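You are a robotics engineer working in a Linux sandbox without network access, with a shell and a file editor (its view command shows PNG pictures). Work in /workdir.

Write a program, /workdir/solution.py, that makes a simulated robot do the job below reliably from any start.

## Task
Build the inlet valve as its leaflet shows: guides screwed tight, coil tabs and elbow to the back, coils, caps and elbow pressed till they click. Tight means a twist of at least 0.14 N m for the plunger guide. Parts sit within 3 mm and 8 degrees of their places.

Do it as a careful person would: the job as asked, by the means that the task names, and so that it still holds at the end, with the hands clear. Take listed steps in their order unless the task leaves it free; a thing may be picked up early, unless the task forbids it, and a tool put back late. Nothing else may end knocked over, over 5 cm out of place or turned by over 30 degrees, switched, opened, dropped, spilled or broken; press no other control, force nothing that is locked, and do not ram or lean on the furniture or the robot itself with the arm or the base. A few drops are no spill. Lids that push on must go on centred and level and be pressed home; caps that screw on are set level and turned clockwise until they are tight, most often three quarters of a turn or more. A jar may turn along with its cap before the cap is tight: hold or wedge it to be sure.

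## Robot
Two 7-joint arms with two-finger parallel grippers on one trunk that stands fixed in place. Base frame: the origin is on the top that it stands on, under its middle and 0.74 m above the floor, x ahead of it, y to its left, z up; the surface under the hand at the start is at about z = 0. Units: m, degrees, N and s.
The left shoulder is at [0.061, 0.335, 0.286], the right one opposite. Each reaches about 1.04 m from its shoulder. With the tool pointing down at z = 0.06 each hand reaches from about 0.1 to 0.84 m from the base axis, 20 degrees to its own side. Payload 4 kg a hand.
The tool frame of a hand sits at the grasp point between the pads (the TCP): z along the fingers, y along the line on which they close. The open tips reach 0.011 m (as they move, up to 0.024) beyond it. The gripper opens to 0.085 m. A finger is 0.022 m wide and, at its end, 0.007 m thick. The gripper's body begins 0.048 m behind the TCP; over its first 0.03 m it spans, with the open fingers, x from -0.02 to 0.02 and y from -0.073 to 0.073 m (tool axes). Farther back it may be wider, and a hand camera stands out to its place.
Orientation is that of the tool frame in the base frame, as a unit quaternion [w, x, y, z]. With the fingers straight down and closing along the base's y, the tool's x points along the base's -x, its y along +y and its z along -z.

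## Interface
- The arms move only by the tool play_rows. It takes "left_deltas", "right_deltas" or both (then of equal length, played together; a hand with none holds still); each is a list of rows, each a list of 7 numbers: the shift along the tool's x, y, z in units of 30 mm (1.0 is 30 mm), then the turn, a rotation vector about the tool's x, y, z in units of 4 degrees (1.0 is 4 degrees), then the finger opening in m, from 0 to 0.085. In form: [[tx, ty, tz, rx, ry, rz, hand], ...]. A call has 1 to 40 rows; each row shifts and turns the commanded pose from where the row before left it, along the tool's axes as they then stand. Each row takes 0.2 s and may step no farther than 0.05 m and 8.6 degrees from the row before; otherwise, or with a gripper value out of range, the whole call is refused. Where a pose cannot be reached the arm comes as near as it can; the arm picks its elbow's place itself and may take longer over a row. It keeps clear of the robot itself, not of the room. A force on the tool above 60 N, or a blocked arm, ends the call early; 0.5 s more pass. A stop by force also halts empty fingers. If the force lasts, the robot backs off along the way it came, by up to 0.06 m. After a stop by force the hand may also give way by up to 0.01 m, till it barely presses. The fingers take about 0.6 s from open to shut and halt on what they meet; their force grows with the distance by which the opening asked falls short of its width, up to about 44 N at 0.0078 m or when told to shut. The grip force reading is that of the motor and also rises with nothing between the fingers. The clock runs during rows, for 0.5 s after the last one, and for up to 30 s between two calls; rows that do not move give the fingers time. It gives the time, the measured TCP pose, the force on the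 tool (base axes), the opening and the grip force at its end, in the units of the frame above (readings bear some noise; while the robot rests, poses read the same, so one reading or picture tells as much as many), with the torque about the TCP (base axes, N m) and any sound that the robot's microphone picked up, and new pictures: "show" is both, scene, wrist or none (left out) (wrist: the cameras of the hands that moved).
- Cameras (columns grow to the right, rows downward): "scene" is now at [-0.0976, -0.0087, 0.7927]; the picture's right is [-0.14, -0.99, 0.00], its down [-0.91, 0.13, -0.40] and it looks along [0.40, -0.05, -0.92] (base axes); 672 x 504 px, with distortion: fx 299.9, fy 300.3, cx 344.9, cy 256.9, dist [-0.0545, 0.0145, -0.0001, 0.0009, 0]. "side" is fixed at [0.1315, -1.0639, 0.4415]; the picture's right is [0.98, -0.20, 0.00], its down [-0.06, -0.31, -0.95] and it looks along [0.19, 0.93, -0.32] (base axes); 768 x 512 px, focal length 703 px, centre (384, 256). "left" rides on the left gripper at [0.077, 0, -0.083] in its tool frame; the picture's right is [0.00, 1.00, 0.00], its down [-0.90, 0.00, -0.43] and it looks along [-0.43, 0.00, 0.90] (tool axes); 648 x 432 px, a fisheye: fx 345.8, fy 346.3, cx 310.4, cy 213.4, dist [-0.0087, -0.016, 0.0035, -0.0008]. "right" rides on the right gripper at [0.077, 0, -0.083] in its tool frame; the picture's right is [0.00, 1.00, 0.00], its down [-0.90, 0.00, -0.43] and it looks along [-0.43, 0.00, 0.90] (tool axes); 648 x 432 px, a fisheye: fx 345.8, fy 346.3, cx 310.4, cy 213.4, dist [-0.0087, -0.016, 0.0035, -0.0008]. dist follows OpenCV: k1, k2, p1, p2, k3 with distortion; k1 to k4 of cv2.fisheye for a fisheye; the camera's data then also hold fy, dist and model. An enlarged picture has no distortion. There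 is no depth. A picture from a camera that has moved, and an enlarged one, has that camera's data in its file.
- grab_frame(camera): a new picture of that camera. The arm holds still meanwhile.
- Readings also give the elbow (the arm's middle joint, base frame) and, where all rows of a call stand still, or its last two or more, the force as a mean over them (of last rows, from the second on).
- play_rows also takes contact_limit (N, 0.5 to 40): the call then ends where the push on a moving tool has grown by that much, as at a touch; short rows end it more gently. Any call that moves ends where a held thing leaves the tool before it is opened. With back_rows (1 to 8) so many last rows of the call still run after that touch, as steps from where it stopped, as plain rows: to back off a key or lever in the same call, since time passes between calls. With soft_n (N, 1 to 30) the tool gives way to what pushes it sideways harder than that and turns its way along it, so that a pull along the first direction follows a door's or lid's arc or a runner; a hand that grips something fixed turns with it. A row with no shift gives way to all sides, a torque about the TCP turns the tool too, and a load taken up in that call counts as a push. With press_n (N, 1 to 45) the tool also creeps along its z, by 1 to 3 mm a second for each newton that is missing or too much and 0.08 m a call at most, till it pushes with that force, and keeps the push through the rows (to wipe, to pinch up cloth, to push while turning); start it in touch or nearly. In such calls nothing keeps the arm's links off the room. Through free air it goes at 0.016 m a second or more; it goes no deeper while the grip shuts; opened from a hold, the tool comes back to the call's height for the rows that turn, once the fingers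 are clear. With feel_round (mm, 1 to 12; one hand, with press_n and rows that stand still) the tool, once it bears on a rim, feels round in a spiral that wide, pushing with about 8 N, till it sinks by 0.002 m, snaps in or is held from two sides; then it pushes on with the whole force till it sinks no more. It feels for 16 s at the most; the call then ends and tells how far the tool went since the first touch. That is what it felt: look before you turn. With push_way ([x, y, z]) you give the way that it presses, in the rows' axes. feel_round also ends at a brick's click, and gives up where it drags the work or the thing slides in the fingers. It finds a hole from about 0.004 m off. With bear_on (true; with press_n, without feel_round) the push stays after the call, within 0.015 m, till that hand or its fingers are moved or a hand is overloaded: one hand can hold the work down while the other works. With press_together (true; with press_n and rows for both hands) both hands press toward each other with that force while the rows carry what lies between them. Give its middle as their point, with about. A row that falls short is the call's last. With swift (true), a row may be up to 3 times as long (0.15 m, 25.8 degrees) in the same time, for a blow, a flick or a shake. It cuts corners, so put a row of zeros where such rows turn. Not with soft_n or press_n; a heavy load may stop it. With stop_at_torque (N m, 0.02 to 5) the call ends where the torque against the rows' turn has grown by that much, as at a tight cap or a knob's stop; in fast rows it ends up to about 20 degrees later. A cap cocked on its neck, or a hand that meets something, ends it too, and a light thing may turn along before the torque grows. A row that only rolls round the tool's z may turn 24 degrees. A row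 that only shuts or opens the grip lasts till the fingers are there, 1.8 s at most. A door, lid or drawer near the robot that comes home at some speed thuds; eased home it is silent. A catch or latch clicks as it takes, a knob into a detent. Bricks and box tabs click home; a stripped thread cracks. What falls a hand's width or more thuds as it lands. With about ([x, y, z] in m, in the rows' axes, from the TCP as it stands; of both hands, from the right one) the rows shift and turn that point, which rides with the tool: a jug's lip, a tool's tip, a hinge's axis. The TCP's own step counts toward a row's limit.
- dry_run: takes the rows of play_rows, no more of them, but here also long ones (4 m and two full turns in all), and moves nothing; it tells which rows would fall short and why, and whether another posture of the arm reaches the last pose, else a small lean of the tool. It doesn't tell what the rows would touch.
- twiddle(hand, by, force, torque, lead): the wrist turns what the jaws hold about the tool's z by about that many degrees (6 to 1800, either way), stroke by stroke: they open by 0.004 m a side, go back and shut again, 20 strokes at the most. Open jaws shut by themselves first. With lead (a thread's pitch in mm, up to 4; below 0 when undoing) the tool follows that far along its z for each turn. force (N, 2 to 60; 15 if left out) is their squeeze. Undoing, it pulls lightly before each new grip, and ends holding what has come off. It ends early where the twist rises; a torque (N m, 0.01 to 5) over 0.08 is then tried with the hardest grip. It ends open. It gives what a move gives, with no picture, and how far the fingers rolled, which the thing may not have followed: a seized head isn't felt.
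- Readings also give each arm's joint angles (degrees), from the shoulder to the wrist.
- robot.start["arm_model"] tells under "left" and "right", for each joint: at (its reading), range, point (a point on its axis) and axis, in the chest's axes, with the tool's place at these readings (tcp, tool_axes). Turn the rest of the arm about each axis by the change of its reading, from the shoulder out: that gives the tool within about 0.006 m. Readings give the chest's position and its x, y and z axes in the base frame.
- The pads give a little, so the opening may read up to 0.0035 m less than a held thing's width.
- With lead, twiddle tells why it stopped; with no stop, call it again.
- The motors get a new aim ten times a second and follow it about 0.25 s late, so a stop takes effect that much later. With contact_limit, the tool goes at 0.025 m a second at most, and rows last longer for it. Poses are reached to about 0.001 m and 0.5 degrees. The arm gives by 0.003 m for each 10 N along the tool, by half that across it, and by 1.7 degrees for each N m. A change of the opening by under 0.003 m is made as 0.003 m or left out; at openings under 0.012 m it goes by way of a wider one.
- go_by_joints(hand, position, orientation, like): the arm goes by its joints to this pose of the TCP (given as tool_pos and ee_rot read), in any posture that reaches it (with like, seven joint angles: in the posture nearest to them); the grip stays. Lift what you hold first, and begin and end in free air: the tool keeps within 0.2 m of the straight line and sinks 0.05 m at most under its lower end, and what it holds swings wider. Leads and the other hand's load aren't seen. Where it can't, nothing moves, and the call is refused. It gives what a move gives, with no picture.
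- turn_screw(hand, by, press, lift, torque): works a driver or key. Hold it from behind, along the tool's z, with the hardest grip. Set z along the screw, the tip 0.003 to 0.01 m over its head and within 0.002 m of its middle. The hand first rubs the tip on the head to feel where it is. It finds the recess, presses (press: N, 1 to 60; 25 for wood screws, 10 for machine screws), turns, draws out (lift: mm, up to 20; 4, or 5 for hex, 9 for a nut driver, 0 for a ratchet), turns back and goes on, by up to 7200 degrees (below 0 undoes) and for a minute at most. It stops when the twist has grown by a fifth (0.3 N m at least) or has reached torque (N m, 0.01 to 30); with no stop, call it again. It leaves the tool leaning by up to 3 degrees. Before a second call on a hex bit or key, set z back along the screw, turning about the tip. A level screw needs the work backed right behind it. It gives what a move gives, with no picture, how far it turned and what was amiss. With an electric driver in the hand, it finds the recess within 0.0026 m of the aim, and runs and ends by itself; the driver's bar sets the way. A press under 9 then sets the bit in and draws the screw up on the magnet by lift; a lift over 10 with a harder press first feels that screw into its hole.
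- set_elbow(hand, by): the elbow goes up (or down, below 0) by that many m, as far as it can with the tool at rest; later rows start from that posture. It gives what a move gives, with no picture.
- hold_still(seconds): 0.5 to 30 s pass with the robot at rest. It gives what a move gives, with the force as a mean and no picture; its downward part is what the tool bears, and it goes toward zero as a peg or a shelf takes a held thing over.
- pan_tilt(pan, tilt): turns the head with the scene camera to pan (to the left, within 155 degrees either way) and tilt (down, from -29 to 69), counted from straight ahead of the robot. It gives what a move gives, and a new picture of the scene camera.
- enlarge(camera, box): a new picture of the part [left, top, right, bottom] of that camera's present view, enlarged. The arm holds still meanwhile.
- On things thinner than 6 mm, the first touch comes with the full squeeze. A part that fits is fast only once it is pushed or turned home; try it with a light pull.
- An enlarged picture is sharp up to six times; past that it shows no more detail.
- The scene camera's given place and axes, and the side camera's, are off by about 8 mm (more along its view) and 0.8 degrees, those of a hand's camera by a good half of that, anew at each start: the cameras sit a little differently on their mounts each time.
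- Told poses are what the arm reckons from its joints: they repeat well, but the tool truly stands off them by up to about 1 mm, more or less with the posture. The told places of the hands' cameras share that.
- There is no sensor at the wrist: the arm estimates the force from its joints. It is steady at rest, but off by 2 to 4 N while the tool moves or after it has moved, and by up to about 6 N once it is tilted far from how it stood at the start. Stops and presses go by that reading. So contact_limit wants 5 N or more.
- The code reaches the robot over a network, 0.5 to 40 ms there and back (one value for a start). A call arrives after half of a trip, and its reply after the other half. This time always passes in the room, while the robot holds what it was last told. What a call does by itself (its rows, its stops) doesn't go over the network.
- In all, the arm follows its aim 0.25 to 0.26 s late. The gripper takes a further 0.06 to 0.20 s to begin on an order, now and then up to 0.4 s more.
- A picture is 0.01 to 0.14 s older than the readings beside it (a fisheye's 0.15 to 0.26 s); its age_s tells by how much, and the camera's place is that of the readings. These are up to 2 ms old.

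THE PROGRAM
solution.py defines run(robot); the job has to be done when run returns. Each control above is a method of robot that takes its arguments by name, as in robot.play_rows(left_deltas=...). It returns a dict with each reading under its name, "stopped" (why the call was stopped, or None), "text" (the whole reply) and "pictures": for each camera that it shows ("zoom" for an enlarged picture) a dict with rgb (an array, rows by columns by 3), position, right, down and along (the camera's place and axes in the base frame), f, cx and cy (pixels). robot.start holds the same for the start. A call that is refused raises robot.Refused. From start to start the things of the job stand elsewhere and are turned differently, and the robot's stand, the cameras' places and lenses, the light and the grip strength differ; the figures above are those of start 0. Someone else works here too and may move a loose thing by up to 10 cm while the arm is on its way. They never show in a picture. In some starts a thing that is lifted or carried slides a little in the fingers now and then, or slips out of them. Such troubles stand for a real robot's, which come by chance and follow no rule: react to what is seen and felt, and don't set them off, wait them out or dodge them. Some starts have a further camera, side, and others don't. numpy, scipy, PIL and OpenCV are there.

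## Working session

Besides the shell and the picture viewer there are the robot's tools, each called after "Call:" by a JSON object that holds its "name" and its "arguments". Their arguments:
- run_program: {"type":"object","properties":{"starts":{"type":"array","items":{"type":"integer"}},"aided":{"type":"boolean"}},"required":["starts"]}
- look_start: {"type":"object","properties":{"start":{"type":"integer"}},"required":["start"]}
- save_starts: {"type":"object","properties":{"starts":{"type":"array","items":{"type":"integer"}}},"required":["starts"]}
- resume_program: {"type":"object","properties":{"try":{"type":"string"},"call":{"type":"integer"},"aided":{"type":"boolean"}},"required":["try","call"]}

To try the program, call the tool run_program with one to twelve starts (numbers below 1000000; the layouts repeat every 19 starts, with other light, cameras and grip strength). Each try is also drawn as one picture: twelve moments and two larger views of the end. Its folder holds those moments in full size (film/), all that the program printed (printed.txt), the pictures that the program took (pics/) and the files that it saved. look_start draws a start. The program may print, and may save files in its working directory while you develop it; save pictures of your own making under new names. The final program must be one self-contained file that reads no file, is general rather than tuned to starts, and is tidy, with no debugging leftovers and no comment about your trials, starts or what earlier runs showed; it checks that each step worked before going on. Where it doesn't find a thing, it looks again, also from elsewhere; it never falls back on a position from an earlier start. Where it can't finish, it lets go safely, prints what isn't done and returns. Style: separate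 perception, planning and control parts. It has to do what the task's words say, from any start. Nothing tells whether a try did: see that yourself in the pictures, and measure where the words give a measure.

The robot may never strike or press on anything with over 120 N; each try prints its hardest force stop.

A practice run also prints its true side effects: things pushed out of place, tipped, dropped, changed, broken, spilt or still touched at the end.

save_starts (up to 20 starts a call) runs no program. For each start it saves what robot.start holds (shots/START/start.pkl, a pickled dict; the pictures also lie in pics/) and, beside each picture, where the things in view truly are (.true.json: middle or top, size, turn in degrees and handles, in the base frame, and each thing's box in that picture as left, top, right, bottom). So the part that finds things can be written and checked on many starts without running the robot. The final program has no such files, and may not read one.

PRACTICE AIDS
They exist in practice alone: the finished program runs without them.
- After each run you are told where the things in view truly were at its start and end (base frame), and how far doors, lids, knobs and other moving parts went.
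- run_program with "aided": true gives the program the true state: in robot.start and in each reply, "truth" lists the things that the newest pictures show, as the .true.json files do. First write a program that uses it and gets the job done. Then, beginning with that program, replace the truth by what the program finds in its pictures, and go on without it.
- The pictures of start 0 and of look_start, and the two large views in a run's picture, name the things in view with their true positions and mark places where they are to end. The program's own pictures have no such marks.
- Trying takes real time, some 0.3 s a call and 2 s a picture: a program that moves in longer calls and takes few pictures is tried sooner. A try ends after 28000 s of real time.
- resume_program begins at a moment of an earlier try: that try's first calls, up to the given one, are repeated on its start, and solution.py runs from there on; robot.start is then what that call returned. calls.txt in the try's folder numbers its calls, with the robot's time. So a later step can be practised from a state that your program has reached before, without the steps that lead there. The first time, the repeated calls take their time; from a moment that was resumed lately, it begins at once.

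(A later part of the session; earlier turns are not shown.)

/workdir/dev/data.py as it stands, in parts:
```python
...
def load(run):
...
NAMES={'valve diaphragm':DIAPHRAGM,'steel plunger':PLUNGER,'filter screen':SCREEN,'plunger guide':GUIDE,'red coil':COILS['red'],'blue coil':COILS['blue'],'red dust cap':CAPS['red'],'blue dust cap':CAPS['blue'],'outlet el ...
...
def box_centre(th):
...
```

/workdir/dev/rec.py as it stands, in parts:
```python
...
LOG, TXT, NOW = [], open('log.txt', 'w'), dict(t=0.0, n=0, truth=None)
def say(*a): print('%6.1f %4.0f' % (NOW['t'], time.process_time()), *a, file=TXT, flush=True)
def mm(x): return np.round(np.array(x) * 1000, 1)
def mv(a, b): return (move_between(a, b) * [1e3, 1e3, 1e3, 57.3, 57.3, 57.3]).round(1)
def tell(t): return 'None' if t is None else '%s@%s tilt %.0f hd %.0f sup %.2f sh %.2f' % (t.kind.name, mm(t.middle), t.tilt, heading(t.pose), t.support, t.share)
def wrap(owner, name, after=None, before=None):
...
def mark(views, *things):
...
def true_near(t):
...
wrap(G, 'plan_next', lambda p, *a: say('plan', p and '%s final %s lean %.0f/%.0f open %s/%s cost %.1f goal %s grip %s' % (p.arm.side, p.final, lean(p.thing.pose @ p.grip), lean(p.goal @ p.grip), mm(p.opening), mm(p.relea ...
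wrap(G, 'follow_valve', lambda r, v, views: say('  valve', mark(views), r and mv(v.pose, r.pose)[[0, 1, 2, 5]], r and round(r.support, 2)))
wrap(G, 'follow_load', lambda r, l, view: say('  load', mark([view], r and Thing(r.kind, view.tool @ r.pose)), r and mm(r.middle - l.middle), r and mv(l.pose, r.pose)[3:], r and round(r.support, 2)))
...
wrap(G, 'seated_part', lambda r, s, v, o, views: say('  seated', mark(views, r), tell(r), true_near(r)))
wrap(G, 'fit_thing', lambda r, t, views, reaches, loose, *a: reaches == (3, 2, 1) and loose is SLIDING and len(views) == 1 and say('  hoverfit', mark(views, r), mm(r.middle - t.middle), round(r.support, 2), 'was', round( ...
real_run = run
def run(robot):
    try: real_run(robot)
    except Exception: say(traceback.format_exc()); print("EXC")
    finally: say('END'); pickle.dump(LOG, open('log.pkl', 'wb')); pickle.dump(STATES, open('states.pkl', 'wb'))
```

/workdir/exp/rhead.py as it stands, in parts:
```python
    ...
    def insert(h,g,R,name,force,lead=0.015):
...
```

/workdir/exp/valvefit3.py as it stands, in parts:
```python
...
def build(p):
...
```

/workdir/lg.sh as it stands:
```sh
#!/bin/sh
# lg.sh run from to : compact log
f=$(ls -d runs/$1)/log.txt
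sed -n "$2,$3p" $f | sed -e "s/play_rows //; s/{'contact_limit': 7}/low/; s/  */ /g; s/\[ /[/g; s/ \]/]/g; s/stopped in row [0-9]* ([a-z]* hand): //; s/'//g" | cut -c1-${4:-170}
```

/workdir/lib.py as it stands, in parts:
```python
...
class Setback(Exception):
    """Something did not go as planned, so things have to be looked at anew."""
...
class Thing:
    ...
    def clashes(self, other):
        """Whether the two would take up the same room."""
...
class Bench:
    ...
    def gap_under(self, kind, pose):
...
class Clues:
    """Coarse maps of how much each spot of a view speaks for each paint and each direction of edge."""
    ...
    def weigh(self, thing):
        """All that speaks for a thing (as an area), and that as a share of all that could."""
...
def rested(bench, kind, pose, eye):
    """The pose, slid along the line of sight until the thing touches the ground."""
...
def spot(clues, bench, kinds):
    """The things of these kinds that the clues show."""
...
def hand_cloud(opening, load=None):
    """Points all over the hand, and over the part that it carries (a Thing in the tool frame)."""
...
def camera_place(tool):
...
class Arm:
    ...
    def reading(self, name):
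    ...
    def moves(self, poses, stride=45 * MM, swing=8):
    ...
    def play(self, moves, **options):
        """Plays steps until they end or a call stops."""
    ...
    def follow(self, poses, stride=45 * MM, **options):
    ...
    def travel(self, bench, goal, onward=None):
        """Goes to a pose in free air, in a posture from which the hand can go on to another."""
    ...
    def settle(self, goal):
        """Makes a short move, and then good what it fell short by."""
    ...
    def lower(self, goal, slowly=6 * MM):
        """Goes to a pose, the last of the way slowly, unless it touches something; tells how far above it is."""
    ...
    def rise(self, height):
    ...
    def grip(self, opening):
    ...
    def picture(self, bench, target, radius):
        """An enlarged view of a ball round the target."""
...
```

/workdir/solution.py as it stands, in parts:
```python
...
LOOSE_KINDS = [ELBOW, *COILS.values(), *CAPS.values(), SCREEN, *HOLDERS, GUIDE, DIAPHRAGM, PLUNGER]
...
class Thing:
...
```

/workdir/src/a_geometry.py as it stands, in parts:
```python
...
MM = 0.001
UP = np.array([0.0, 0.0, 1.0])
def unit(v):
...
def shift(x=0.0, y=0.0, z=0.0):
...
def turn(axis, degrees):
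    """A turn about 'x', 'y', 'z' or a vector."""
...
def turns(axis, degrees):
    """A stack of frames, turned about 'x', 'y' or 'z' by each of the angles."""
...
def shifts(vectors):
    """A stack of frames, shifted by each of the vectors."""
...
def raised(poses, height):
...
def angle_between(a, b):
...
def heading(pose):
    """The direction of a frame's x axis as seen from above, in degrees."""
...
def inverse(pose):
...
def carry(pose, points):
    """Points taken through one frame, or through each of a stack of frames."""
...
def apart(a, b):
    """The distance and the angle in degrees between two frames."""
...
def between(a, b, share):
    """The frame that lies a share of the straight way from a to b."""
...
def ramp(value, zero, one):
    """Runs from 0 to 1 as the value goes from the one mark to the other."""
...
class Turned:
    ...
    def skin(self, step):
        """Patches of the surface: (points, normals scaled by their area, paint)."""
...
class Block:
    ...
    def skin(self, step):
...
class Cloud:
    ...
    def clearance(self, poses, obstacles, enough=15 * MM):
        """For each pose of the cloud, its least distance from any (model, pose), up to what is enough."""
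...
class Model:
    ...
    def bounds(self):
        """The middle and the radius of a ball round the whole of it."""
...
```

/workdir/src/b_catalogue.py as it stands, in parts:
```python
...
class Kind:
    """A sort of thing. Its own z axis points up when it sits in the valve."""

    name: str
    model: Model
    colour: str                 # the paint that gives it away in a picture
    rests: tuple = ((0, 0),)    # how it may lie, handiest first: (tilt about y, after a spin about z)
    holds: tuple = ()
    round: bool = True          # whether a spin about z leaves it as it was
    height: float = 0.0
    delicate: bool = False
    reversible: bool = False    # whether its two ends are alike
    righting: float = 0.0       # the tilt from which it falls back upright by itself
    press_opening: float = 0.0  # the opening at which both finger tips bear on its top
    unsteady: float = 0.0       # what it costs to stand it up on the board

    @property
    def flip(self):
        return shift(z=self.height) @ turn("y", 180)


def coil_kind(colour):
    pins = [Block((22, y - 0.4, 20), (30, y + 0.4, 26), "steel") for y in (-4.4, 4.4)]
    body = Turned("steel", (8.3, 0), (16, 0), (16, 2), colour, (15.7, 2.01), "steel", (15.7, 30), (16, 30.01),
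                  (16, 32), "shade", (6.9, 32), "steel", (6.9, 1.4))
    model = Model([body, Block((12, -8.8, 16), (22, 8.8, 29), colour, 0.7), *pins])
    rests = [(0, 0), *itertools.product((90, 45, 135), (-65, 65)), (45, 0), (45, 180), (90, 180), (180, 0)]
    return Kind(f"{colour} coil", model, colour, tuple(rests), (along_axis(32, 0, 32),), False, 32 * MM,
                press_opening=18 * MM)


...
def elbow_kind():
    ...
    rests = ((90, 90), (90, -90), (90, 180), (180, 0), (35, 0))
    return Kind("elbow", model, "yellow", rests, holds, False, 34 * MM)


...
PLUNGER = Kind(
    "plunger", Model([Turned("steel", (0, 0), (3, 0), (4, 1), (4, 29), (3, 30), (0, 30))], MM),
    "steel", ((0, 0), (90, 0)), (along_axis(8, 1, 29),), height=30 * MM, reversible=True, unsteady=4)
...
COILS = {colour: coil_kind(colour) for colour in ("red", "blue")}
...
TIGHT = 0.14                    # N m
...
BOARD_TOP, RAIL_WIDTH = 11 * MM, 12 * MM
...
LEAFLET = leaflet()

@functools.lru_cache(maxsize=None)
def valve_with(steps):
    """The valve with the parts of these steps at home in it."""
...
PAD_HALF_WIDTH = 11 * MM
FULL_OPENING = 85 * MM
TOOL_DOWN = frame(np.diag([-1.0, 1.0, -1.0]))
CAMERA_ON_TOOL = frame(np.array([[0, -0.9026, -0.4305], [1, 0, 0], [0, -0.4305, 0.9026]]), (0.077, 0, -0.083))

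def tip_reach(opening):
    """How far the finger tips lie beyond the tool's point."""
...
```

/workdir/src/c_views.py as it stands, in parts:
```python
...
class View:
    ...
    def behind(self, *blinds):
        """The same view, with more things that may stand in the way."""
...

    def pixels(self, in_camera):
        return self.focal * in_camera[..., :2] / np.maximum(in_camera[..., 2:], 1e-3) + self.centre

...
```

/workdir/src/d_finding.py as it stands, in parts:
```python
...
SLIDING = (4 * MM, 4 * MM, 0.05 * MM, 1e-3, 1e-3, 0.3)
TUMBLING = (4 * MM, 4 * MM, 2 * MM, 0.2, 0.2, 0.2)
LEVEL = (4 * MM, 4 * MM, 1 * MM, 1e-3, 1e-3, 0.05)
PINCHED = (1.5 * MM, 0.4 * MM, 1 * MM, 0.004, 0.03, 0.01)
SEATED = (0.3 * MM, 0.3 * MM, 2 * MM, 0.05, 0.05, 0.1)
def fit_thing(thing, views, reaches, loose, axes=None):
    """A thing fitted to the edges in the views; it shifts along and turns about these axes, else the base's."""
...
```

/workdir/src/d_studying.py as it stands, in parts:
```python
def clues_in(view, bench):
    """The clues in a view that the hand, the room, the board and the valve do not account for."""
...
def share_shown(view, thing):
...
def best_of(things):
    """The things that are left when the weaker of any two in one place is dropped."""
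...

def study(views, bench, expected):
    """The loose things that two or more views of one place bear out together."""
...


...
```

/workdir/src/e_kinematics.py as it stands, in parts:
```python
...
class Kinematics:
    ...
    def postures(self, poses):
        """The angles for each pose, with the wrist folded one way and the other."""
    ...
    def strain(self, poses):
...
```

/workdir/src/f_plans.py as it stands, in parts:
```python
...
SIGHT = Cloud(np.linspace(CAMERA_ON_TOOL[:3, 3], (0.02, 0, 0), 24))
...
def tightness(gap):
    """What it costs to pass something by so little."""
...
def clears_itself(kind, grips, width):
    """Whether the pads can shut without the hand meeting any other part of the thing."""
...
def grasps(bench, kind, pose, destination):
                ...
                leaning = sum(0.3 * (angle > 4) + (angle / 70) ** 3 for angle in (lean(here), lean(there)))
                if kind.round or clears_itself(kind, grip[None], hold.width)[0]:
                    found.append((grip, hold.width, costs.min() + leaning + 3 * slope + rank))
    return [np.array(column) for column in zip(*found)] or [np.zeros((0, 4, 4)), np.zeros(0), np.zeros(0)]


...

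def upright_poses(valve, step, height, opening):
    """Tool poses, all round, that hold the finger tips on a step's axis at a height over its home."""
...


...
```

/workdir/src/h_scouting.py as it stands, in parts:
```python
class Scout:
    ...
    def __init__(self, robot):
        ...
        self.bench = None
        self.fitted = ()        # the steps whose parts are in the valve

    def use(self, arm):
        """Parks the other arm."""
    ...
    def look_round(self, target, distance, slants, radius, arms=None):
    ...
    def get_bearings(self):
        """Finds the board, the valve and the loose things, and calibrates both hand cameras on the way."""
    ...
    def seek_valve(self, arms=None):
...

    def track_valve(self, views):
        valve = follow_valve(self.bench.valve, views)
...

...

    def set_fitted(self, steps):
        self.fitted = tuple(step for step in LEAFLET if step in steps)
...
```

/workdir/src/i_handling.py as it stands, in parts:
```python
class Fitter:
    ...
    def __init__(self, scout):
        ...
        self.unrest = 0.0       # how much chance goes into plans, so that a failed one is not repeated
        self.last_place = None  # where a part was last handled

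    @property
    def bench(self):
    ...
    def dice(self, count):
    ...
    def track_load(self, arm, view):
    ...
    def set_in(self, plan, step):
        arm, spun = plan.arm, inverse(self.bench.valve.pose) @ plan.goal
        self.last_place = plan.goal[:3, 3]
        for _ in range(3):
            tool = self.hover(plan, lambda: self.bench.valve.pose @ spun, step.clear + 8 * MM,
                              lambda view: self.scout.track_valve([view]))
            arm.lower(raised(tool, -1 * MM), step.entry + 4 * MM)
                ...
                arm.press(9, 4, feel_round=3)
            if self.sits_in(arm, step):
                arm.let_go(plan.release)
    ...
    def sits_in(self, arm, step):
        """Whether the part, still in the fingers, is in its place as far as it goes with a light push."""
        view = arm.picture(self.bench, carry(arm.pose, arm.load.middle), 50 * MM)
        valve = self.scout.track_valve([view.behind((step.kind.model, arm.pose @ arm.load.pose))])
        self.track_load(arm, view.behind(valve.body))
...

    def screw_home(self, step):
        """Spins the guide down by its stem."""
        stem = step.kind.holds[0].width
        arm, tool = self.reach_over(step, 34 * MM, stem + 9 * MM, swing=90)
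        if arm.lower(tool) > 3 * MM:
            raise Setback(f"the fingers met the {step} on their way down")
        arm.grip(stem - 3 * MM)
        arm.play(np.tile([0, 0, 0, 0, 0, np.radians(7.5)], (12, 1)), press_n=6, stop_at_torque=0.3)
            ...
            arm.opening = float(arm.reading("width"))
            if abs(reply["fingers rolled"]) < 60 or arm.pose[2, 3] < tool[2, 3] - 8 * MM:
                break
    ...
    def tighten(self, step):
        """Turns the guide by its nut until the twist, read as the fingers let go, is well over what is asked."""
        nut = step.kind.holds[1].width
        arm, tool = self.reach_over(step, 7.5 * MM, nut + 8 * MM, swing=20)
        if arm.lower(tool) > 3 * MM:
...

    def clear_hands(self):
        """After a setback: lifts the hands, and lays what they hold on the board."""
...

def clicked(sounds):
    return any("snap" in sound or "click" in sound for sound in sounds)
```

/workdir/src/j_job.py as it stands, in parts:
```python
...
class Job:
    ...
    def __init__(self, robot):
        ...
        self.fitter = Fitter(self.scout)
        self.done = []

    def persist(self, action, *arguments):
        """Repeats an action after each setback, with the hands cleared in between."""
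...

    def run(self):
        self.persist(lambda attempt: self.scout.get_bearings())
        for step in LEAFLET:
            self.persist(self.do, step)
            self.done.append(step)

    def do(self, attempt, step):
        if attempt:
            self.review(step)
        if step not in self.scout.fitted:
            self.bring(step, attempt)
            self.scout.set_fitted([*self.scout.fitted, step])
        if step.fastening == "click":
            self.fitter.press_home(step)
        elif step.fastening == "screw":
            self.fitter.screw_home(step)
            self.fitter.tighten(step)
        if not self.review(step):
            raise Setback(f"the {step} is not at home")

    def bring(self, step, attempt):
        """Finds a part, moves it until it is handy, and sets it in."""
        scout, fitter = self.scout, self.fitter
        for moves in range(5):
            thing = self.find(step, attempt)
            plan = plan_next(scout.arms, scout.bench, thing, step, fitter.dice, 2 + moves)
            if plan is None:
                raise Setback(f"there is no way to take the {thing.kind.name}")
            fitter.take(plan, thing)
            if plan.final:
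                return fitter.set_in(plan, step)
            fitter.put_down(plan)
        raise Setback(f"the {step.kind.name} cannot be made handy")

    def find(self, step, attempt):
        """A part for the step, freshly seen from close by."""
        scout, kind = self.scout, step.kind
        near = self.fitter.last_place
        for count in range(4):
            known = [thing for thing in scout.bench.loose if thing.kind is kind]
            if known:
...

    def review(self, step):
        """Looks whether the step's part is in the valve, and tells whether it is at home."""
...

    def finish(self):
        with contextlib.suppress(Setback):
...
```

View /workdir/pics/a.png

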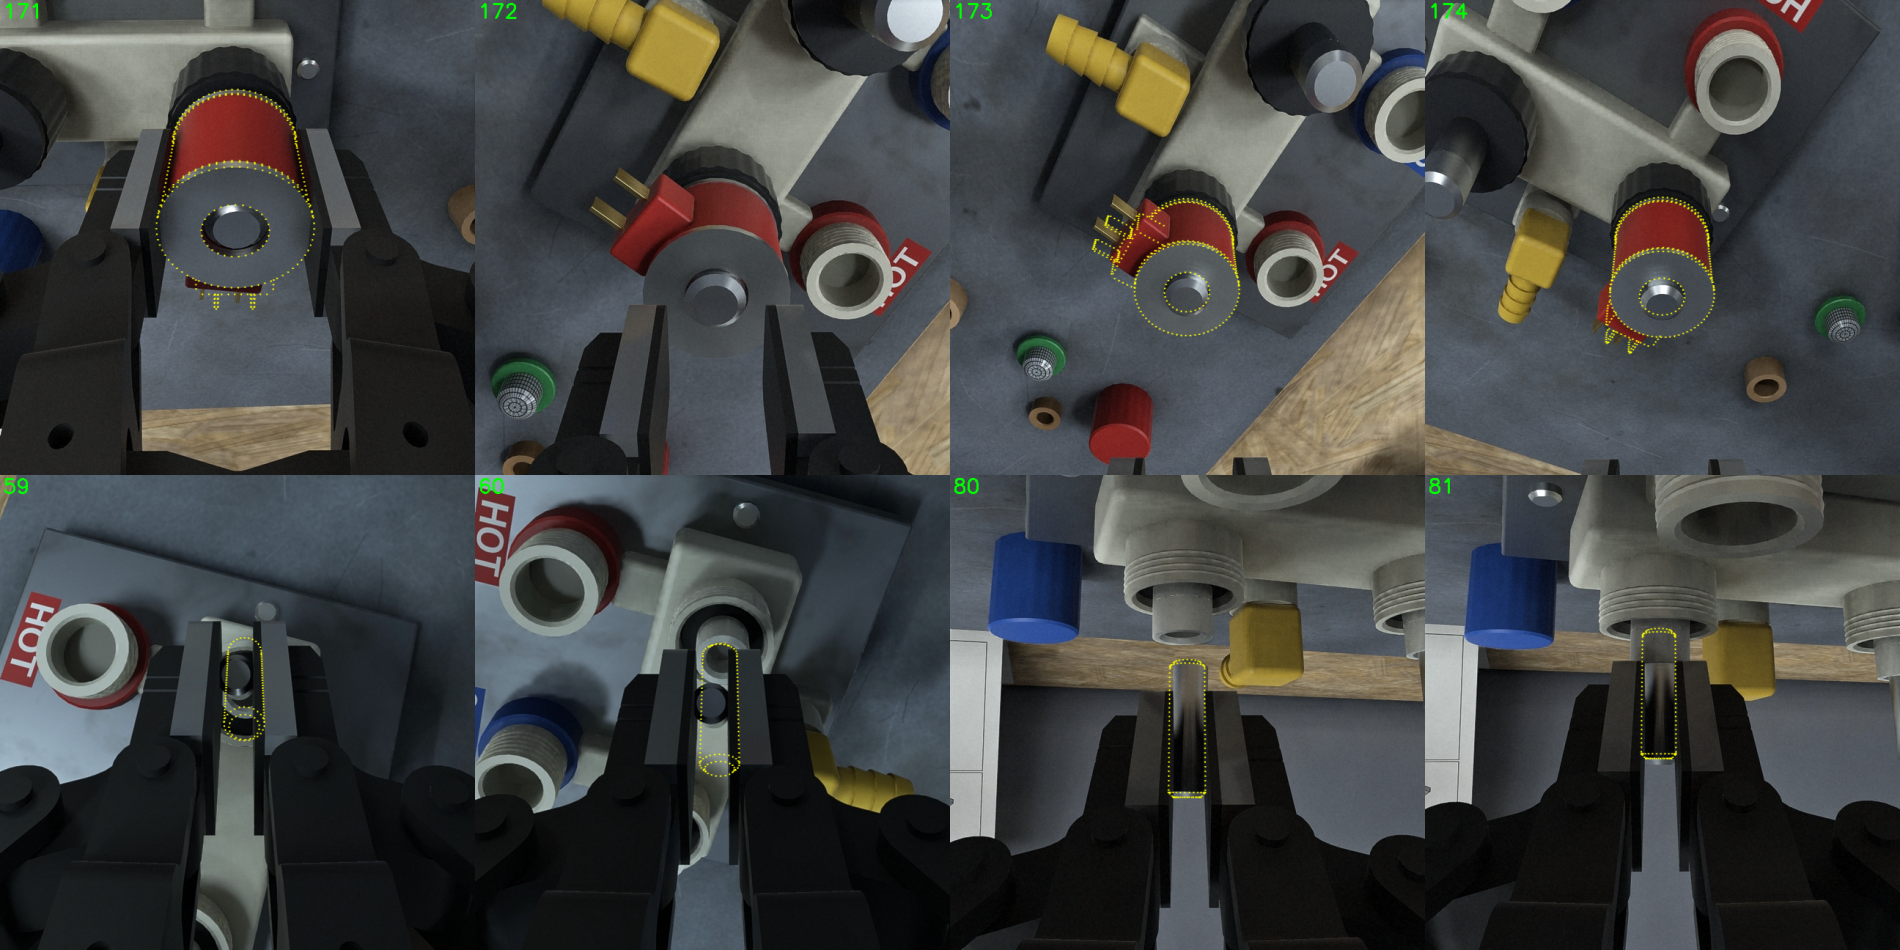

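```bash
cd /workdir; stat -c '%y %n' runs/022_start0/solution.py solution.py runs/022_start0/pics/001* runs/022_start0/log.pkl runs/022_start0/film.png runs/021_start0/pics/001* runs/021_start0/log.pkl| cut -c12-19,36-; du -sh runs/022_start0
python3 - <<'E'
import sys; sys.path.insert(0,'dev')
from data import *
L=load('022_start0')
# in-hand truth vs nominal/fit
for i,l in enumerate(L):
    if l['load']:
        k=LOOSE_KINDS[l['load'][0]]; v=l['view']; nom=Thing(k,v.tool@l['load'][1]); c=box_centre(nom)
        T=[t for t in l['truth'] if NAMES.get(t['name']) is k]
        if not T: print(i,k.name,'no truth'); continue
        t=min(T,key=lambda t:np.linalg.norm(c-t['centre'])); f=[Thing(k,p) for kk,p in l['fits'] if LOOSE_KINDS[kk] is k]
        R=v.tool[:3,:3]
        print(i,l['side'][0],k.name[:9],'prior-true',((c-t['centre'])@R*1e3).round(1),'fit-true',f and ((box_centre(f[0])-t['centre'])@R*1e3).round(1),'tilt',t['tilt'])
E
```

```text
01:24:11 runs/022_start0/solution.py
01:23:33 solution.py
02:05:45 runs/022_start0/log.pkl
00:00:00 runs/022_start0/film.png
01:20:08 runs/021_start0/log.pkl
144M	runs/022_start0
36 r elbow prior-true [-0.9  0.3  0.1] fit-true [-0.8  0.7  0.2] tilt 0
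37 r elbow prior-true [ 0.2  0.7 -0.2] fit-true [0.2 1.1 0. ] tilt 1
44 r diaphragm prior-true [-0.   0.3  0.8] fit-true [ 1.4 -0.7 -2.4] tilt 0
45 r diaphragm prior-true [ 1.6 -0.8 -2.7] fit-true [ 1.5 -1.  -2.3] tilt 1
46 r diaphragm prior-true [ 1.1 -1.2 -1.2] fit-true [ 0.9 -1.1 -1. ] tilt 1
52 r diaphragm prior-true [1.3 0.5 0. ] fit-true [ 0.8 -0.4 -0.5] tilt 1
53 r diaphragm prior-true [ 1.1 -0.7  0.5] fit-true [ 0.8 -0.9  0.3] tilt 0
59 r plunger prior-true [-0.9  0.2 -0.4] fit-true [-0.   0.5 -0.1] tilt 0
60 r plunger prior-true [ 0.4  0.4 -0.1] fit-true [0.9 0.3 0.1] tilt 36
61 r plunger prior-true [0.5 0.3 0.1] fit-true [2.9 0.4 8.7] tilt 60
62 r plunger prior-true [2.8 0.9 8.4] fit-true [ 2.8  0.9 16.2] tilt 72
68 l plunger prior-true [-1.2  1.   0. ] fit-true [-3.2  0.7  3.4] tilt 1
69 l plunger prior-true [-3.   0.   3.6] fit-true [-3.4 -0.   3.5] tilt 1
70 l plunger prior-true [-3.9  0.4  4.3] fit-true [-3.7  0.4  4.4] tilt 2
80 l plunger prior-true [-1.9 -0.8 -0.5] fit-true [ 0.2 -0.4  0.1] tilt 178
81 l plunger prior-true [ 0.6 -0.3 -0.2] fit-true [-0.8 -0.2  3.3] tilt 179
82 l plunger prior-true [-1.4  0.6  3.3] fit-true [-2.1  0.9  3.3] tilt 179
83 l plunger prior-true [-1.6  0.4  4. ] fit-true [-1.5  0.7  4.1] tilt 180
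84 l plunger prior-true [-1.7  0.7  4.5] fit-true [-2.   0.8  4.5] tilt 179
85 l plunger prior-true [-1.7  0.1  3.7] fit-true [-1.5  0.2  3.7] tilt 174
98 l plunger prior-true [-0.   0.5 -0.3] fit-true [-1.2  0.5  3.3] tilt 3
99 l plunger prior-true [-2.5  0.9  3.5] fit-true [-2.7  0.9  3.8] tilt 4
100 l plunger prior-true [-1.8  0.2  4.6] fit-true [-2.2  0.3  0.5] tilt 2
101 l plunger prior-true [-2.7  0.1  0.7] fit-true [-1.5  0.2  0.9] tilt 12
102 l plunger prior-true [-0.9  0.3  0.3] fit-true [-0.6  0.2  0.2] tilt 2
103 l plunger prior-true [-0.9 -0.1  0.8] fit-true [-1.1 -0.2  0.8] tilt 3
109 r guide prior-true [-0.2  0.3 -0.1] fit-true [ 0.   0.  -0.5] tilt 1
113 r guide prior-true [ 0.2 -0.3 -0.1] fit-true [-0.1  0.1 -0.5] tilt 0
114 r guide prior-true [-0.1  0.5 -0.1] fit-true [ 0.3  0.6 -0.2] tilt 0
126 r guide prior-true [ 0.7 -0.2  0.9] fit-true [ 0.3 -0.5  0.1] tilt 106
130 r guide prior-true [ 0.1  0.4 -0.2] fit-true [1.  0.1 0. ] tilt 1
134 r guide prior-true [-0.8  0.  -0.1] fit-true [-0.8  0.2 -0.5] tilt 1
135 r guide prior-true [-0.4  0.4  0. ] fit-true [0.1 0.7 0. ] tilt 0
166 r red coil prior-true [-0.1  0.7  0.4] fit-true [0.2 0.2 0.1] tilt 0
170 l red coil prior-true [ 0.7 -0.8  1.2] fit-true [ 1.  -0.3  0.6] tilt 0
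171 l red coil prior-true [1.5 0.8 0.1] fit-true [ 2.   0.7 -0.4] tilt 2
178 l blue coil prior-true [-3.  -0.  -0.6] fit-true [-2.3 -0.2 -0.5] tilt 0
179 l blue coil prior-true [-1.7  0.3 -1. ] fit-true [-1.8  0.2 -1.3] tilt 0
186 l screen prior-true [-1.3  0.4  0.2] fit-true [-0.6  0.2  0.3] tilt 0
187 l screen prior-true [-0.7  0.6 -0.5] fit-true [-0.4  0.8 -0.5] tilt 0
193 r screen prior-true [-1.4  0.   0.6] fit-true [-0.3 -0.5  0.6] tilt 0
194 r screen prior-true [ 0.  -0.2  1.2] fit-true [ 0.  -0.3  1.2] tilt 0
200 r red cap prior-true [-0.4  0.4  0.4] fit-true [-0.8 -0.1  0.1] tilt 0
201 r red cap prior-true [-0.6  0.2  0.3] fit-true [-0.8 -0.2  0. ] tilt 0
208 r blue cap prior-true [ 1.6 -0.1  1.3] fit-true [ 0.9 -0.5  0.2] tilt 0
209 r blue cap prior-true [ 1.7 -0.4  0.2] fit-true [ 1.6 -0.2 -0. ] tilt 0stat: cannot statx 'runs/022_start0/pics/001*': No such file or directory
stat: cannot statx 'runs/021_start0/pics/001*': No such file or directory
```

```bash
cd /workdir; python3 - <<'E'
p='src/d_studying.py'; s=open(p).read()
i=s.index('def study(')
s=s[:i]+'''def likely_headings(thing, all_clues):
    """A standing thing, turned about its axis in the ways that the clues speak for most."""
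    if thing.kind.round:
        return [thing]
    things = [dataclasses.replace(thing, pose=thing.pose @ turned) for turned in turns("z", range(0, 360, 5))]
    scores = np.array([sum(clues.weigh(other)[0] for clues in all_clues) for other in things])
    return [things[index] for index in np.argsort(-scores)[:4]]


def study(views, bench, expected):
    """The loose things that two or more views of one place bear out together."""
    all_clues = [clues_in(view, bench) for view in views]
    guesses = [thing for clues in all_clues for thing in spot(clues, bench, LOOSE_KINDS)
               if all(share_shown(view, thing) > 0.7 for view in views)]
    landmarks, found = [thing for thing in best_of(guesses) if thing.sure] + [bench.valve], []
    for guess in [expected, *guesses]:
        blinds = [other.body for other in landmarks if not other.clashes(guess)]
        standing, partial = guess.tilt < 1, [view.behind(*blinds) for view in views]
        thing = max((fit_thing(start, partial, (3, 2, 1), SLIDING if standing else TUMBLING)
                     for start in (likely_headings(guess, all_clues)[:2] if standing else [guess])),
                    key=lambda thing: thing.support)
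        thing.score, thing.share = np.mean([clues.weigh(thing) for clues in all_clues], axis=0)
        gap = bench.gap_under(thing.kind, thing.pose)
        if abs(gap) < 3 * MM:
            thing.pose = rested(bench, thing.kind, thing.pose, np.mean([view.eye for view in views], axis=0))
        if thing.borne_out and gap > -3 * MM and not thing.clashes(bench.valve):
            found.append(thing)
    return best_of(found)


def follow_valve(valve, view):
    """The valve where a view shows it, if that is near where it was; else None."""
    for reaches in ((2.5, 1.5, 1), (9, 6, 4, 2.5, 1.5, 1)):
        found = fit_thing(valve, [view], reaches, LEVEL)
        if found.support > 0.38 and abs(found.pose[2, 3] - BOARD_TOP) < 3 * MM:
            found.pose = shifts(found.pose[:3, 3]) @ turn("z", heading(found.pose))
            return found
    return None


def follow_load(load, view):
    """The thing in the fingers as a view shows it, slid or not, in the tool frame; or None.

    One view hardly tells depth, so a slide is taken to go the way that the weight pulls.
    """
    downhill = unit(-view.tool[2, :3] * (1, 0, 1))

    def fitted(slid, tipped):
        moved = shifts(load.middle + slid * MM * downhill) @ turn("y", tipped) @ shifts(-load.middle) @ load.pose
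        start = Thing(load.kind, view.tool @ moved)
        found = fit_thing(start, [view], (2.5, 1.5, 1), PINCHED, view.tool)
        strayed = np.linalg.norm(found.middle - start.middle) / MM
        found.pose = inverse(view.tool) @ found.pose
        found.score = found.support - 0.1 * (slid or tipped != 0) ** 0 * bool(slid or tipped) - abs(slid) / 200 - abs(tipped) / 300 - strayed / 20
        return found

    best = fitted(0, 0)
    for enough, slides, tips in ((0.48, range(2, 13, 2), [0]), (0.33, range(-6, 19, 3), range(-30, 31, 10))):
        if best.score < enough:
            best = max(best, *itertools.starmap(fitted, itertools.product(slides, tips)), key=lambda thing: thing.score)
    return best if best.support > 0.25 else None


@dataclasses.dataclass
class Misfit:
    """How a part is off its home."""

    across: float
    height: float
    tilt: float
    turned: float

    @classmethod
    def of(cls, step, valve, pose):
        error = inverse(valve.pose @ step.home) @ pose
        if step.kind.reversible and error[2, 2] < 0:
            error = error @ step.kind.flip
        return cls(np.hypot(error[0, 3], error[1, 3]), error[2, 3], angle_between(error[:3, 2], UP),
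                   0.0 if step.kind.round else heading(error))

    def engaged(self, step):
        """Whether the part is in its place as far as a light push brings it."""
        return self.across < 2.5 * MM and self.height < step.proud + 1.5 * MM and self.tilt < 7

    @property
    def down(self):
        return self.across < 2 * MM and abs(self.height) < 2 * MM and self.tilt < 6

    @property
    def at_home(self):
        return self.down and abs(self.turned) < 5


def seated_part(step, valve, others, views):
    """The part of a step as the views show it in the valve, among the parts of the other steps; or None."""
    views = [view.behind((valve_with(others).model, valve.pose)) for view in views]
    all_clues, seat = [Clues(view) for view in views], valve.pose @ step.home
    starts = [start for height in np.arange(0, step.proud + 3 * MM, 3.5 * MM)
              for start in likely_headings(Thing(step.kind, raised(seat, height)), all_clues)]
    part = max((fit_thing(start, views, (2.5, 1.5, 1), SEATED) for start in starts), key=lambda thing: thing.support)
    part.share = np.mean([clues.weigh(part)[1] for clues in all_clues])
    return part if part.support > 0.3 and part.share > 0.1 else None


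def seems_gone(step, valve, others, views):
    """Whether views that should show the part of a step in the valve fail to."""
    part = Thing(step.kind, valve.pose @ step.home)
    views = [view.behind((valve_with(others).model, valve.pose)) for view in views]
    return any(fit_thing(part, [view], (1.5, 1), SEATED).support < 0.3 for view in views if share_shown(view, part) > 0.6)
'''
s=s.replace("found.score = found.support - 0.1 * (slid or tipped != 0) ** 0 * bool(slid or tipped) - abs(slid) / 200 - abs(tipped) / 300 - strayed / 20","found.score = found.support - 0.05 * bool(slid) - 0.08 * bool(tipped) - abs(slid) / 200 - strayed / 16")
open(p,'w').write(s)

p='src/d_finding.py'; s=open(p).read()
s=s.replace("PINCHED = (1.5 * MM, 0.4 * MM, 1 * MM, 0.004, 0.03, 0.01)","PINCHED = (0.3 * MM, 0.2 * MM, 0.2 * MM, 0.004, 0.015, 0.01)")
open(p,'w').write(s)

p='src/c_views.py'; s=open(p).read()
s=s.replace('''    def pixels(self, in_camera):''','''    def moved(self, move):
        view = copy.copy(self)
        view.pose, view.blinds = move @ self.pose, [(model, move @ pose) for model, pose in self.blinds]
        return view

    def pixels(self, in_camera):''')
open(p,'w').write(s)

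p='src/h_scouting.py'; s=open(p).read()
i=s.index('    def track_valve'); j=s.index('    def set_fitted')
s=s[:i]+'''    def track_valve(self, *views):
        """Notes where the valve is; returns the views, shifted so that they agree on that."""
        found = [follow_valve(self.bench.valve, view) for view in views]
        if not all(found) or apart(found[0].pose, found[-1].pose)[0] > 4 * MM:
            raise Setback("the valve is not where it was")
        pose = between(found[0].pose, found[-1].pose, 0.5)
        self.bench.valve = dataclasses.replace(found[0], pose=pose)
        return [view.moved(pose @ inverse(valve.pose)) for view, valve in zip(views, found)]

    def view_valve(self, target):
        """Two views of a spot on the valve (in its frame), which is sought anew if it has moved."""
        with contextlib.suppress(Setback):
            return self.track_valve(*self.look_round(carry(self.bench.valve.pose, target), 0.2, (30, 35), 0.08))
        self.seek_valve()
        return self.track_valve(*self.look_round(carry(self.bench.valve.pose, target), 0.22, (20, 30), 0.09))

    def review(self, step):
        """How the part of a step sits in the valve, or None if it is not there. Other parts may come into doubt."""
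        views = self.view_valve(step.home[:3, 3] * (1, 0.6, 1) + step.kind.height / 2 * UP)
        valve, others = self.bench.valve, self.others(step)
        part = seated_part(step, valve, others, views)
        self.set_fitted([*others, step] if part else others)
        self.doubted = [other for other in others if not other.fastening and not covered(other, self.fitted)
                        and seems_gone(other, valve, self.others(other), views)]
        return part and Misfit.of(step, valve, part.pose)

'''+s[j:]
s=s.replace('''        self.fitted = ()        # the steps whose parts are in the valve
''','''        self.fitted = ()        # the steps whose parts are in the valve
        self.doubted = []       # those of them that the latest views did not bear out
''')
open(p,'w').write(s)

p='src/b_catalogue.py'; s=open(p).read()
s=s.replace('''@functools.lru_cache(maxsize=None)
def valve_with''','''def covered(step, fitted):
    """Whether the part of a later step sits over that of this one."""
    return any(other.where == step.where for other in LEAFLET[LEAFLET.index(step) + 1:] if other in fitted)


@functools.lru_cache(maxsize=None)
def valve_with''')
open(p,'w').write(s)

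p='src/f_plans.py'; s=open(p).read()
i=s.index('def upright_poses')
s=s[:i]+'''def upright_pose(valve, step, height, opening, headings):
    """Tool poses that hold the finger tips on a step's axis at a height over its home."""
    return valve.pose @ step.home @ shift(z=height + tip_reach(opening)) @ turns("z", headings) @ TOOL_DOWN


def plan_upright(arms, bench, step, height, opening, dice, headings, swing):
    """The arm and the heading with most room for working on a fitted part from above.

    The bench must not hold that part. The hand has to be free to turn clockwise by the swing.
    """
    swept = np.array(headings)[:, None] - np.linspace(0, swing, 1 + int(np.ceil(abs(swing) / 15)))
    poses, options = upright_pose(bench.valve, step, height, opening, swept), []
    for arm in arms:
        obstacles = bench.obstacles(arm.side)
        gaps = hand_cloud(opening).clearance(poses.reshape(-1, 4, 4), obstacles, 8 * MM).reshape(swept.shape)
        costs = (tightness(gaps / 2) + arm.kinematics.strain(poses)).max(1)
        costs += (0.7 * (SIGHT.clearance(poses[:, 0], obstacles, 4 * MM) < 3 * MM) + dice(len(costs))
                  + 1.5 * arm.parked + np.abs(arm.kinematics.postures(poses[:, 0])[:, 0, 6]) / 200)
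        options.append((costs.min(), arm, headings[costs.argmin()]))
    cost, arm, chosen = min(options, key=lambda option: option[0])
    if not np.isfinite(cost):
        raise Setback(f"no room for the hand over the {step}")
    return arm, chosen
'''
s=s.replace('''                if kind.round or clears_itself(kind, grip[None], hold.width)[0]:
                    found.append((grip, hold.width, costs.min() + leaning + 3 * slope + rank))''','''                end_on = ramp(angle_between(camera_place(grip) - kind.model.bounds[0], UP), 28, 10)
                if kind.round or clears_itself(kind, grip[None], hold.width)[0]:
                    found.append((grip, hold.width, costs.min() + leaning + 3 * slope + rank + end_on))''')
open(p,'w').write(s)

p='src/i_handling.py'; s=open(p).read()
s=s.replace('''        self.last_place = None  # where a part was last handled
''','''        self.last_place = None  # where a part was last handled
''')
s=s.replace("lambda view: self.scout.track_valve([view]))","self.scout.track_valve)")
s=s.replace('''        self.last_place = plan.goal[:3, 3]
        for _ in range(3):''','''        self.last_place = plan.goal[:3, 3]
        self.scout.forget_sounds()
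        for _ in range(3):''')
s=s.replace("            if self.sits_in(arm, step):","            if self.scout.heard_click() or self.sits_in(arm, step):")
i=s.index('        valve = self.scout.track_valve([view.behind((step'); j=s.index('    def screw_home')
s=s[:i]+'''        self.scout.track_valve(view.behind((step.kind.model, arm.pose @ arm.load.pose)))
        self.track_load(arm, view.behind(self.bench.valve.body))
        return Misfit.of(step, self.bench.valve, arm.pose @ arm.load.pose).engaged(step)

    def reach_over(self, step, height, opening, swing=0, headings=range(0, 360, 5)):
        """Brings upright fingers over a fitted part; returns the arm and its pose with the tips at that height."""
        valve = dataclasses.replace(self.bench.valve, kind=valve_with(self.scout.others(step)))
        arm, chosen = plan_upright(self.scout.arms, dataclasses.replace(self.bench, valve=valve), step, height, opening,
                                   self.dice, headings, swing)
        above = step.kind.height + step.proud + 8 * MM - height + 5 * MM * (step.kind in COILS.values())
        self.scout.use(arm).opening = opening
        arm.travel(self.bench, raised(upright_pose(valve, step, height, opening, chosen), above))
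        self.scout.track_valve(arm.picture(self.bench, carry(valve.pose, step.home[:3, 3]), 60 * MM))
        tool = upright_pose(self.bench.valve, step, height, opening, chosen)
        arm.settle(raised(tool, above))
        return arm, tool

    def straddle(self, step, *where, **how):
        """Brings upright fingers down on both sides of a fitted part."""
        arm, tool = self.reach_over(step, *where, **how)
        if arm.lower(tool) > 3 * MM:
            raise Setback(f"the fingers met the {step} on their way down")
        return arm, tool

    def turn_true(self, step, misfit):
        """Takes the part by its sides where it sits, and turns it to face the back."""
        width = step.kind.side_width
        arm, tool = self.straddle(step, step.kind.height + misfit.height - 15 * MM, width + 12 * MM,
                                  swing=misfit.turned, headings=(misfit.turned, misfit.turned + 180))
        arm.grip(width - 5 * MM)
        arm.play(arm.moves([arm.pose @ turn("z", misfit.turned)], swing=3) + [np.zeros(6)])
        arm.grip(width + 12 * MM)
        arm.rise(35 * MM)

    def press(self, step, forces):
        """Presses on the part's top with the finger tips, ever harder, until it clicks."""
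        arm, tool = self.reach_over(step, step.kind.height, step.kind.press_opening)
        if arm.lower(raised(tool, -1 * MM), step.proud + 3 * MM) > step.proud + 4 * MM:
            raise Setback(f"the fingers met the {step} too high up")
        for force in forces:
            arm.press(min(force, 45))
            if force > 45:
                arm.follow([raised(arm.pose, (45 - force) * ARM_GIVE)], MM)
            if self.scout.heard_click():
                break
        arm.rise(30 * MM)

'''+s[j:]
s=s.replace('''        arm, tool = self.reach_over(step, 34 * MM, stem + 9 * MM, swing=90)
        if arm.lower(tool) > 3 * MM:
            raise Setback(f"the fingers met the {step} on their way down")
''','''        arm, tool = self.straddle(step, 34 * MM, stem + 9 * MM, swing=90)
''')
s=s.replace('''            if abs(reply["fingers rolled"]) < 60 or''','''            if reply["stopped"] and abs(reply["fingers rolled"]) < 200 or''')
i=s.index('        arm, tool = self.reach_over(step, 7.5'); j=s.index('    def clear_hands')
s=s[:i]+'''        arm, tool = self.straddle(step, 7.5 * MM, nut + 8 * MM, swing=20)
        twists, tight = [], False
        while len(twists) < 10 and not tight:
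            arm.settle(tool)
            arm.grip(nut - 5.5 * MM)
            arm.play(np.tile([0, 0, 0, 0, 0, np.radians(2.5)], (8, 1)))
            held = arm.reading("wrist_torque")[2]
            arm.grip(nut + 8 * MM)
            twists.append(held - arm.reading("wrist_torque")[2])
            tight = len(twists) > 2 and np.median(twists[-3:]) > 1.7 * TIGHT
        arm.rise(60 * MM)
        if not tight:
            raise Setback(f"the {step} is not tight")

'''+s[j:]
s=s[:s.index('\n\ndef clicked')]
open(p,'w').write(s)

p='src/h_scouting.py'; s=open(p).read()
s+='''
    def heard_click(self):
        return any("snap" in sound or "click" in sound for arm in self.arms for sound in arm.sounds)

    def forget_sounds(self):
        for arm in self.arms:
            arm.sounds.clear()
'''
open(p,'w').write(s)

p='src/b_catalogue.py'; s=open(p).read()
s=s.replace('''    unsteady: float = 0.0 ''','''    side_width: float = 0.0     # how wide it is along y, if it has to face a certain way
    unsteady: float = 0.0 ''')
s=s.replace("press_opening=18 * MM)","press_opening=18 * MM, side_width=32 * MM)").replace('rests, holds, False, 34 * MM)','rests, holds, False, 34 * MM, side_width=18 * MM)')
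s=s.replace("FULL_OPENING = 85 * MM\n","FULL_OPENING = 85 * MM\nARM_GIVE = 0.3 * MM             # for each newton along the tool\n")
open(p,'w').write(s)

p='src/j_job.py'; s=open(p).read()
i=s.index('    def run(self):'); j=s.index('    def bring(')
s=s[:i]+'''    def run(self):
        self.persist(lambda attempt: self.scout.get_bearings())
        for step in LEAFLET:
            self.persist(self.do, step)
            for doubted in self.scout.doubted:
                self.persist(self.do, doubted)

    def do(self, attempt, step):
        """Does what a step still needs."""
        scout, fitter = self.scout, self.fitter
        self.done.discard(step)
        misfit = scout.review(step) if attempt or step in scout.fitted else None
        if step not in scout.fitted:
            self.bring(step, attempt)
            scout.set_fitted([*scout.fitted, step])
        elif not step.fastening and not misfit.at_home:
            fitter.press(step, [6])
        if not step.kind.round:
            self.align(step)
        if step.fastening == "click":
            fitter.press(step, (18, 30, 45, 55))
            if not scout.heard_click() and attempt < 2:
                raise Setback(f"the {step} did not click")
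        elif step.fastening == "screw":
            fitter.screw_home(step)
            fitter.tighten(step)
        misfit = scout.review(step)
        if not misfit or not misfit.at_home:
            raise Setback(f"the {step} is not at home")
        self.done.add(step)

    def align(self, step):
        for _ in range(4):
            misfit = self.scout.review(step)
            if misfit is None:
                raise Setback(f"the {step} is not in its place")
            if abs(misfit.turned) < 3:
                return
            self.fitter.turn_true(step, misfit)
        raise Setback(f"the {step} does not come to face the back")

'''+s[j:]
i=s.index('    def review(self'); j=s.index('    def finish(')
s=s[:i]+s[j:]
s=s.replace("self.done = []","self.done = set()")
open(p,'w').write(s)

p='dev/rec.py'; s=open(p).read()
i=s.index("wrap(G, 'follow_valve'"); j=s.index("wrap(G, 'fit_thing'")
s=s[:i]+'''def true_off(t, R):
    T = [x for x in NOW['truth'] or [] if t.kind.name.split()[-1] in x['name'] and x['name'] != 'plunger guide' * (t.kind is PLUNGER)]
    p = t.kind.model.skin(2 * MM)[0]; c = carry(t.pose, (p.min(0) + p.max(0)) / 2)
    x = min(T, key=lambda x: np.linalg.norm(c - x['centre']), default=None)
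    return '' if x is None else 'true-it %s tilt %s/%.0f' % (mm((x['centre'] - c) @ R), x['tilt'], t.tilt)
wrap(G, 'follow_valve', lambda r, v, view: say('  valve', mark([view]), r and mv(v.pose, r.pose)[[0, 1, 2, 5]], r and round(r.support, 2)))
wrap(G, 'follow_load', lambda r, l, view: say('  load', mark([view], r and Thing(r.kind, view.tool @ r.pose)), r and mm(r.middle - l.middle), r and round(apart(l.pose, r.pose)[1]), r and round(r.support, 2), true_off(Thing(l.kind, view.tool @ (r or l).pose), view.tool[:3, :3])))
wrap(Misfit, '__init__', lambda r, m, *a: say('  misfit', mm(a[:2]), np.round(a[2:], 1)))
wrap(G, 'seated_part', lambda r, s, v, o, views: say('  seated', mark(views, r), tell(r), true_near(r or Thing(s.kind, v.pose @ s.home))))
wrap(G, 'seems_gone', lambda r, s, *a: r and say('  DOUBT', s))
'''+s[j:]
s=s.replace("    finally: say('END');","    finally: say('END', [(t['name'][-9:], t['centre'], t['tilt'], t['yaw']) for t in NOW['truth'] or []]);")
open(p,'w').write(s)
E
sh build.sh dev/rec.py
cat > /tmp/t3.py <<'E'
import sys; sys.path.insert(0,'/workdir/dev')
from data import *
L=load('022_start0')
for idx,k in (((39,40),0),((173,174),7),((181,182),8),((71,72),3),((104,105),4),((63,64),3),((29,30),0),((161,162),6),((188,189),9),((203,204),11)):
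    l=L[idx[0]]; step=LEAFLET[k]; fitted=tuple(LEAFLET[i] for i in l['fitted']); valve=Thing(valve_with(fitted),l['valve']); t0=time.time()
    views=[L[i]['view'] for i in idx]; found=[follow_valve(valve,v) for v in views]
    pose=between(found[0].pose,found[1].pose,.5); valve.pose=pose; views=[v.moved(pose@inverse(f.pose)) for v,f in zip(views,found)]
    others=tuple(s for s in fitted if s is not step); p=seated_part(step,valve,others,views)
    m=p and Misfit.of(step,valve,p.pose)
    print(idx,step,[round(f.support,2) for f in found],'%.1f'%(apart(found[0].pose,found[1].pose)[0]*1e3),p and '%.2f %.2f | %.1f %.1f %.1f %.1f'%(p.support,p.share,m.across*1e3,m.height*1e3,m.tilt,m.turned),[str(o) for o in others if not o.fastening and not covered(o,fitted) and seems_gone(o,valve,tuple(s for s in fitted if s is not o),views)],'%.1fs'%(time.time()-t0))
for i in (44,52,59,68,80,98,109,126,130,166,170,178,186,193,208):
    l=L[i]; k=LOOSE_KINDS[l['load'][0]]; v=l['view']; ld=Thing(k,l['load'][1]); t0=time.time(); r=follow_load(ld,v)
    T=[t for t in l['truth'] if NAMES.get(t['name']) is k]; c0,c=(box_centre(Thing(k,v.tool@x.pose)) for x in (ld,r)); t=min(T,key=lambda t:np.linalg.norm(c-t['centre'])); R=v.tool[:3,:3]
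    print(i,k.name,((c0-t['centre'])@R*1e3).round(1),((c-t['centre'])@R*1e3).round(1),'%.2f %.2f %.0f %.1fs'%(r.support,r.score,apart(ld.pose,r.pose)[1],time.time()-t0))
E
python3 /tmp/t3.py
```

```text
2428 solution.py
(39, 40) elbow (outlet) [np.float64(0.54), np.float64(0.57)] 0.3 0.63 0.56 | 0.4 -0.4 0.9 2.7 [] 1.1s
(173, 174) red coil (red seat) [np.float64(0.51), np.float64(0.55)] 0.2 0.54 0.41 | 0.1 0.5 0.1 -12.3 [] 1.9s
(181, 182) blue coil (blue seat) [np.float64(0.46), np.float64(0.52)] 0.5 0.54 0.34 | 0.2 0.3 0.3 5.9 [] 2.5s
(71, 72) plunger (red seat) [np.float64(0.57), np.float64(0.55)] 0.4 0.55 0.25 | 0.0 0.3 0.2 0.0 [] 0.7s
(104, 105) plunger (blue seat) [np.float64(0.62), np.float64(0.55)] 0.4 0.64 0.25 | 0.1 0.3 1.3 0.0 [] 0.7s
(63, 64) plunger (red seat) [np.float64(0.63), np.float64(0.56)] 0.7 None [] 0.7s
(29, 30) elbow (outlet) [np.float64(0.61), np.float64(0.52)] 0.1 None [] 0.9s
(161, 162) guide (blue seat) [np.float64(0.6), np.float64(0.53)] 0.7 0.58 0.34 | 0.1 0.5 0.3 0.0 [] 0.8s
(188, 189) screen (red inlet) [np.float64(0.57), np.float64(0.57)] 0.8 0.59 0.37 | 0.4 1.1 0.3 0.0 [] 0.9s
(203, 204) red cap (red inlet) [np.float64(0.66), np.float64(0.56)] 0.7 0.74 0.56 | 0.2 0.3 0.5 0.0 [] 1.1s
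44 diaphragm [-0.   0.3  0.8] [-0.1  0.2  0.8] 0.28 0.27 0 1.3s
52 diaphragm [1.3 0.5 0. ] [ 1.   0.4 -0.1] 0.31 0.30 0 1.5s
59 plunger [-0.9  0.2 -0.4] [ 3.   0.2 -5. ] 0.46 0.30 10 1.6s
68 plunger [-1.2  1.   0. ] [-1.1  0.9  0.1] 0.52 0.52 0 0.0s
80 plunger [-1.9 -0.8 -0.5] [ 0.5 -0.7  1.4] 0.43 0.35 0 1.1s
98 plunger [-0.   0.5 -0.3] [-0.   0.5 -0.3] 0.43 0.43 0 0.1s
109 guide [-0.2  0.3 -0.1] [-0.1  0.2 -0.1] 0.66 0.65 0 0.1s
126 guide [ 0.7 -0.2  0.9] [ 0.8 -0.3  0.9] 0.37 0.28 30 1.3sTraceback (most recent call last):
  File "/tmp/t3.py", line 13, in <module>
    T=[t for t in l['truth'] if NAMES.get(t['name']) is k]; c0,c=(box_centre(Thing(k,v.tool@x.pose)) for x in (ld,r)); t=min(T,key=lambda t:np.linalg.norm(c-t['centre'])); R=v.tool[:3,:3]
                                                            ^^^^
  File "/tmp/t3.py", line 13, in <genexpr>
    T=[t for t in l['truth'] if NAMES.get(t['name']) is k]; c0,c=(box_centre(Thing(k,v.tool@x.pose)) for x in (ld,r)); t=min(T,key=lambda t:np.linalg.norm(c-t['centre'])); R=v.tool[:3,:3]
                                                                                            ^^^^^^
AttributeError: 'NoneType' object has no attribute 'pose'
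```

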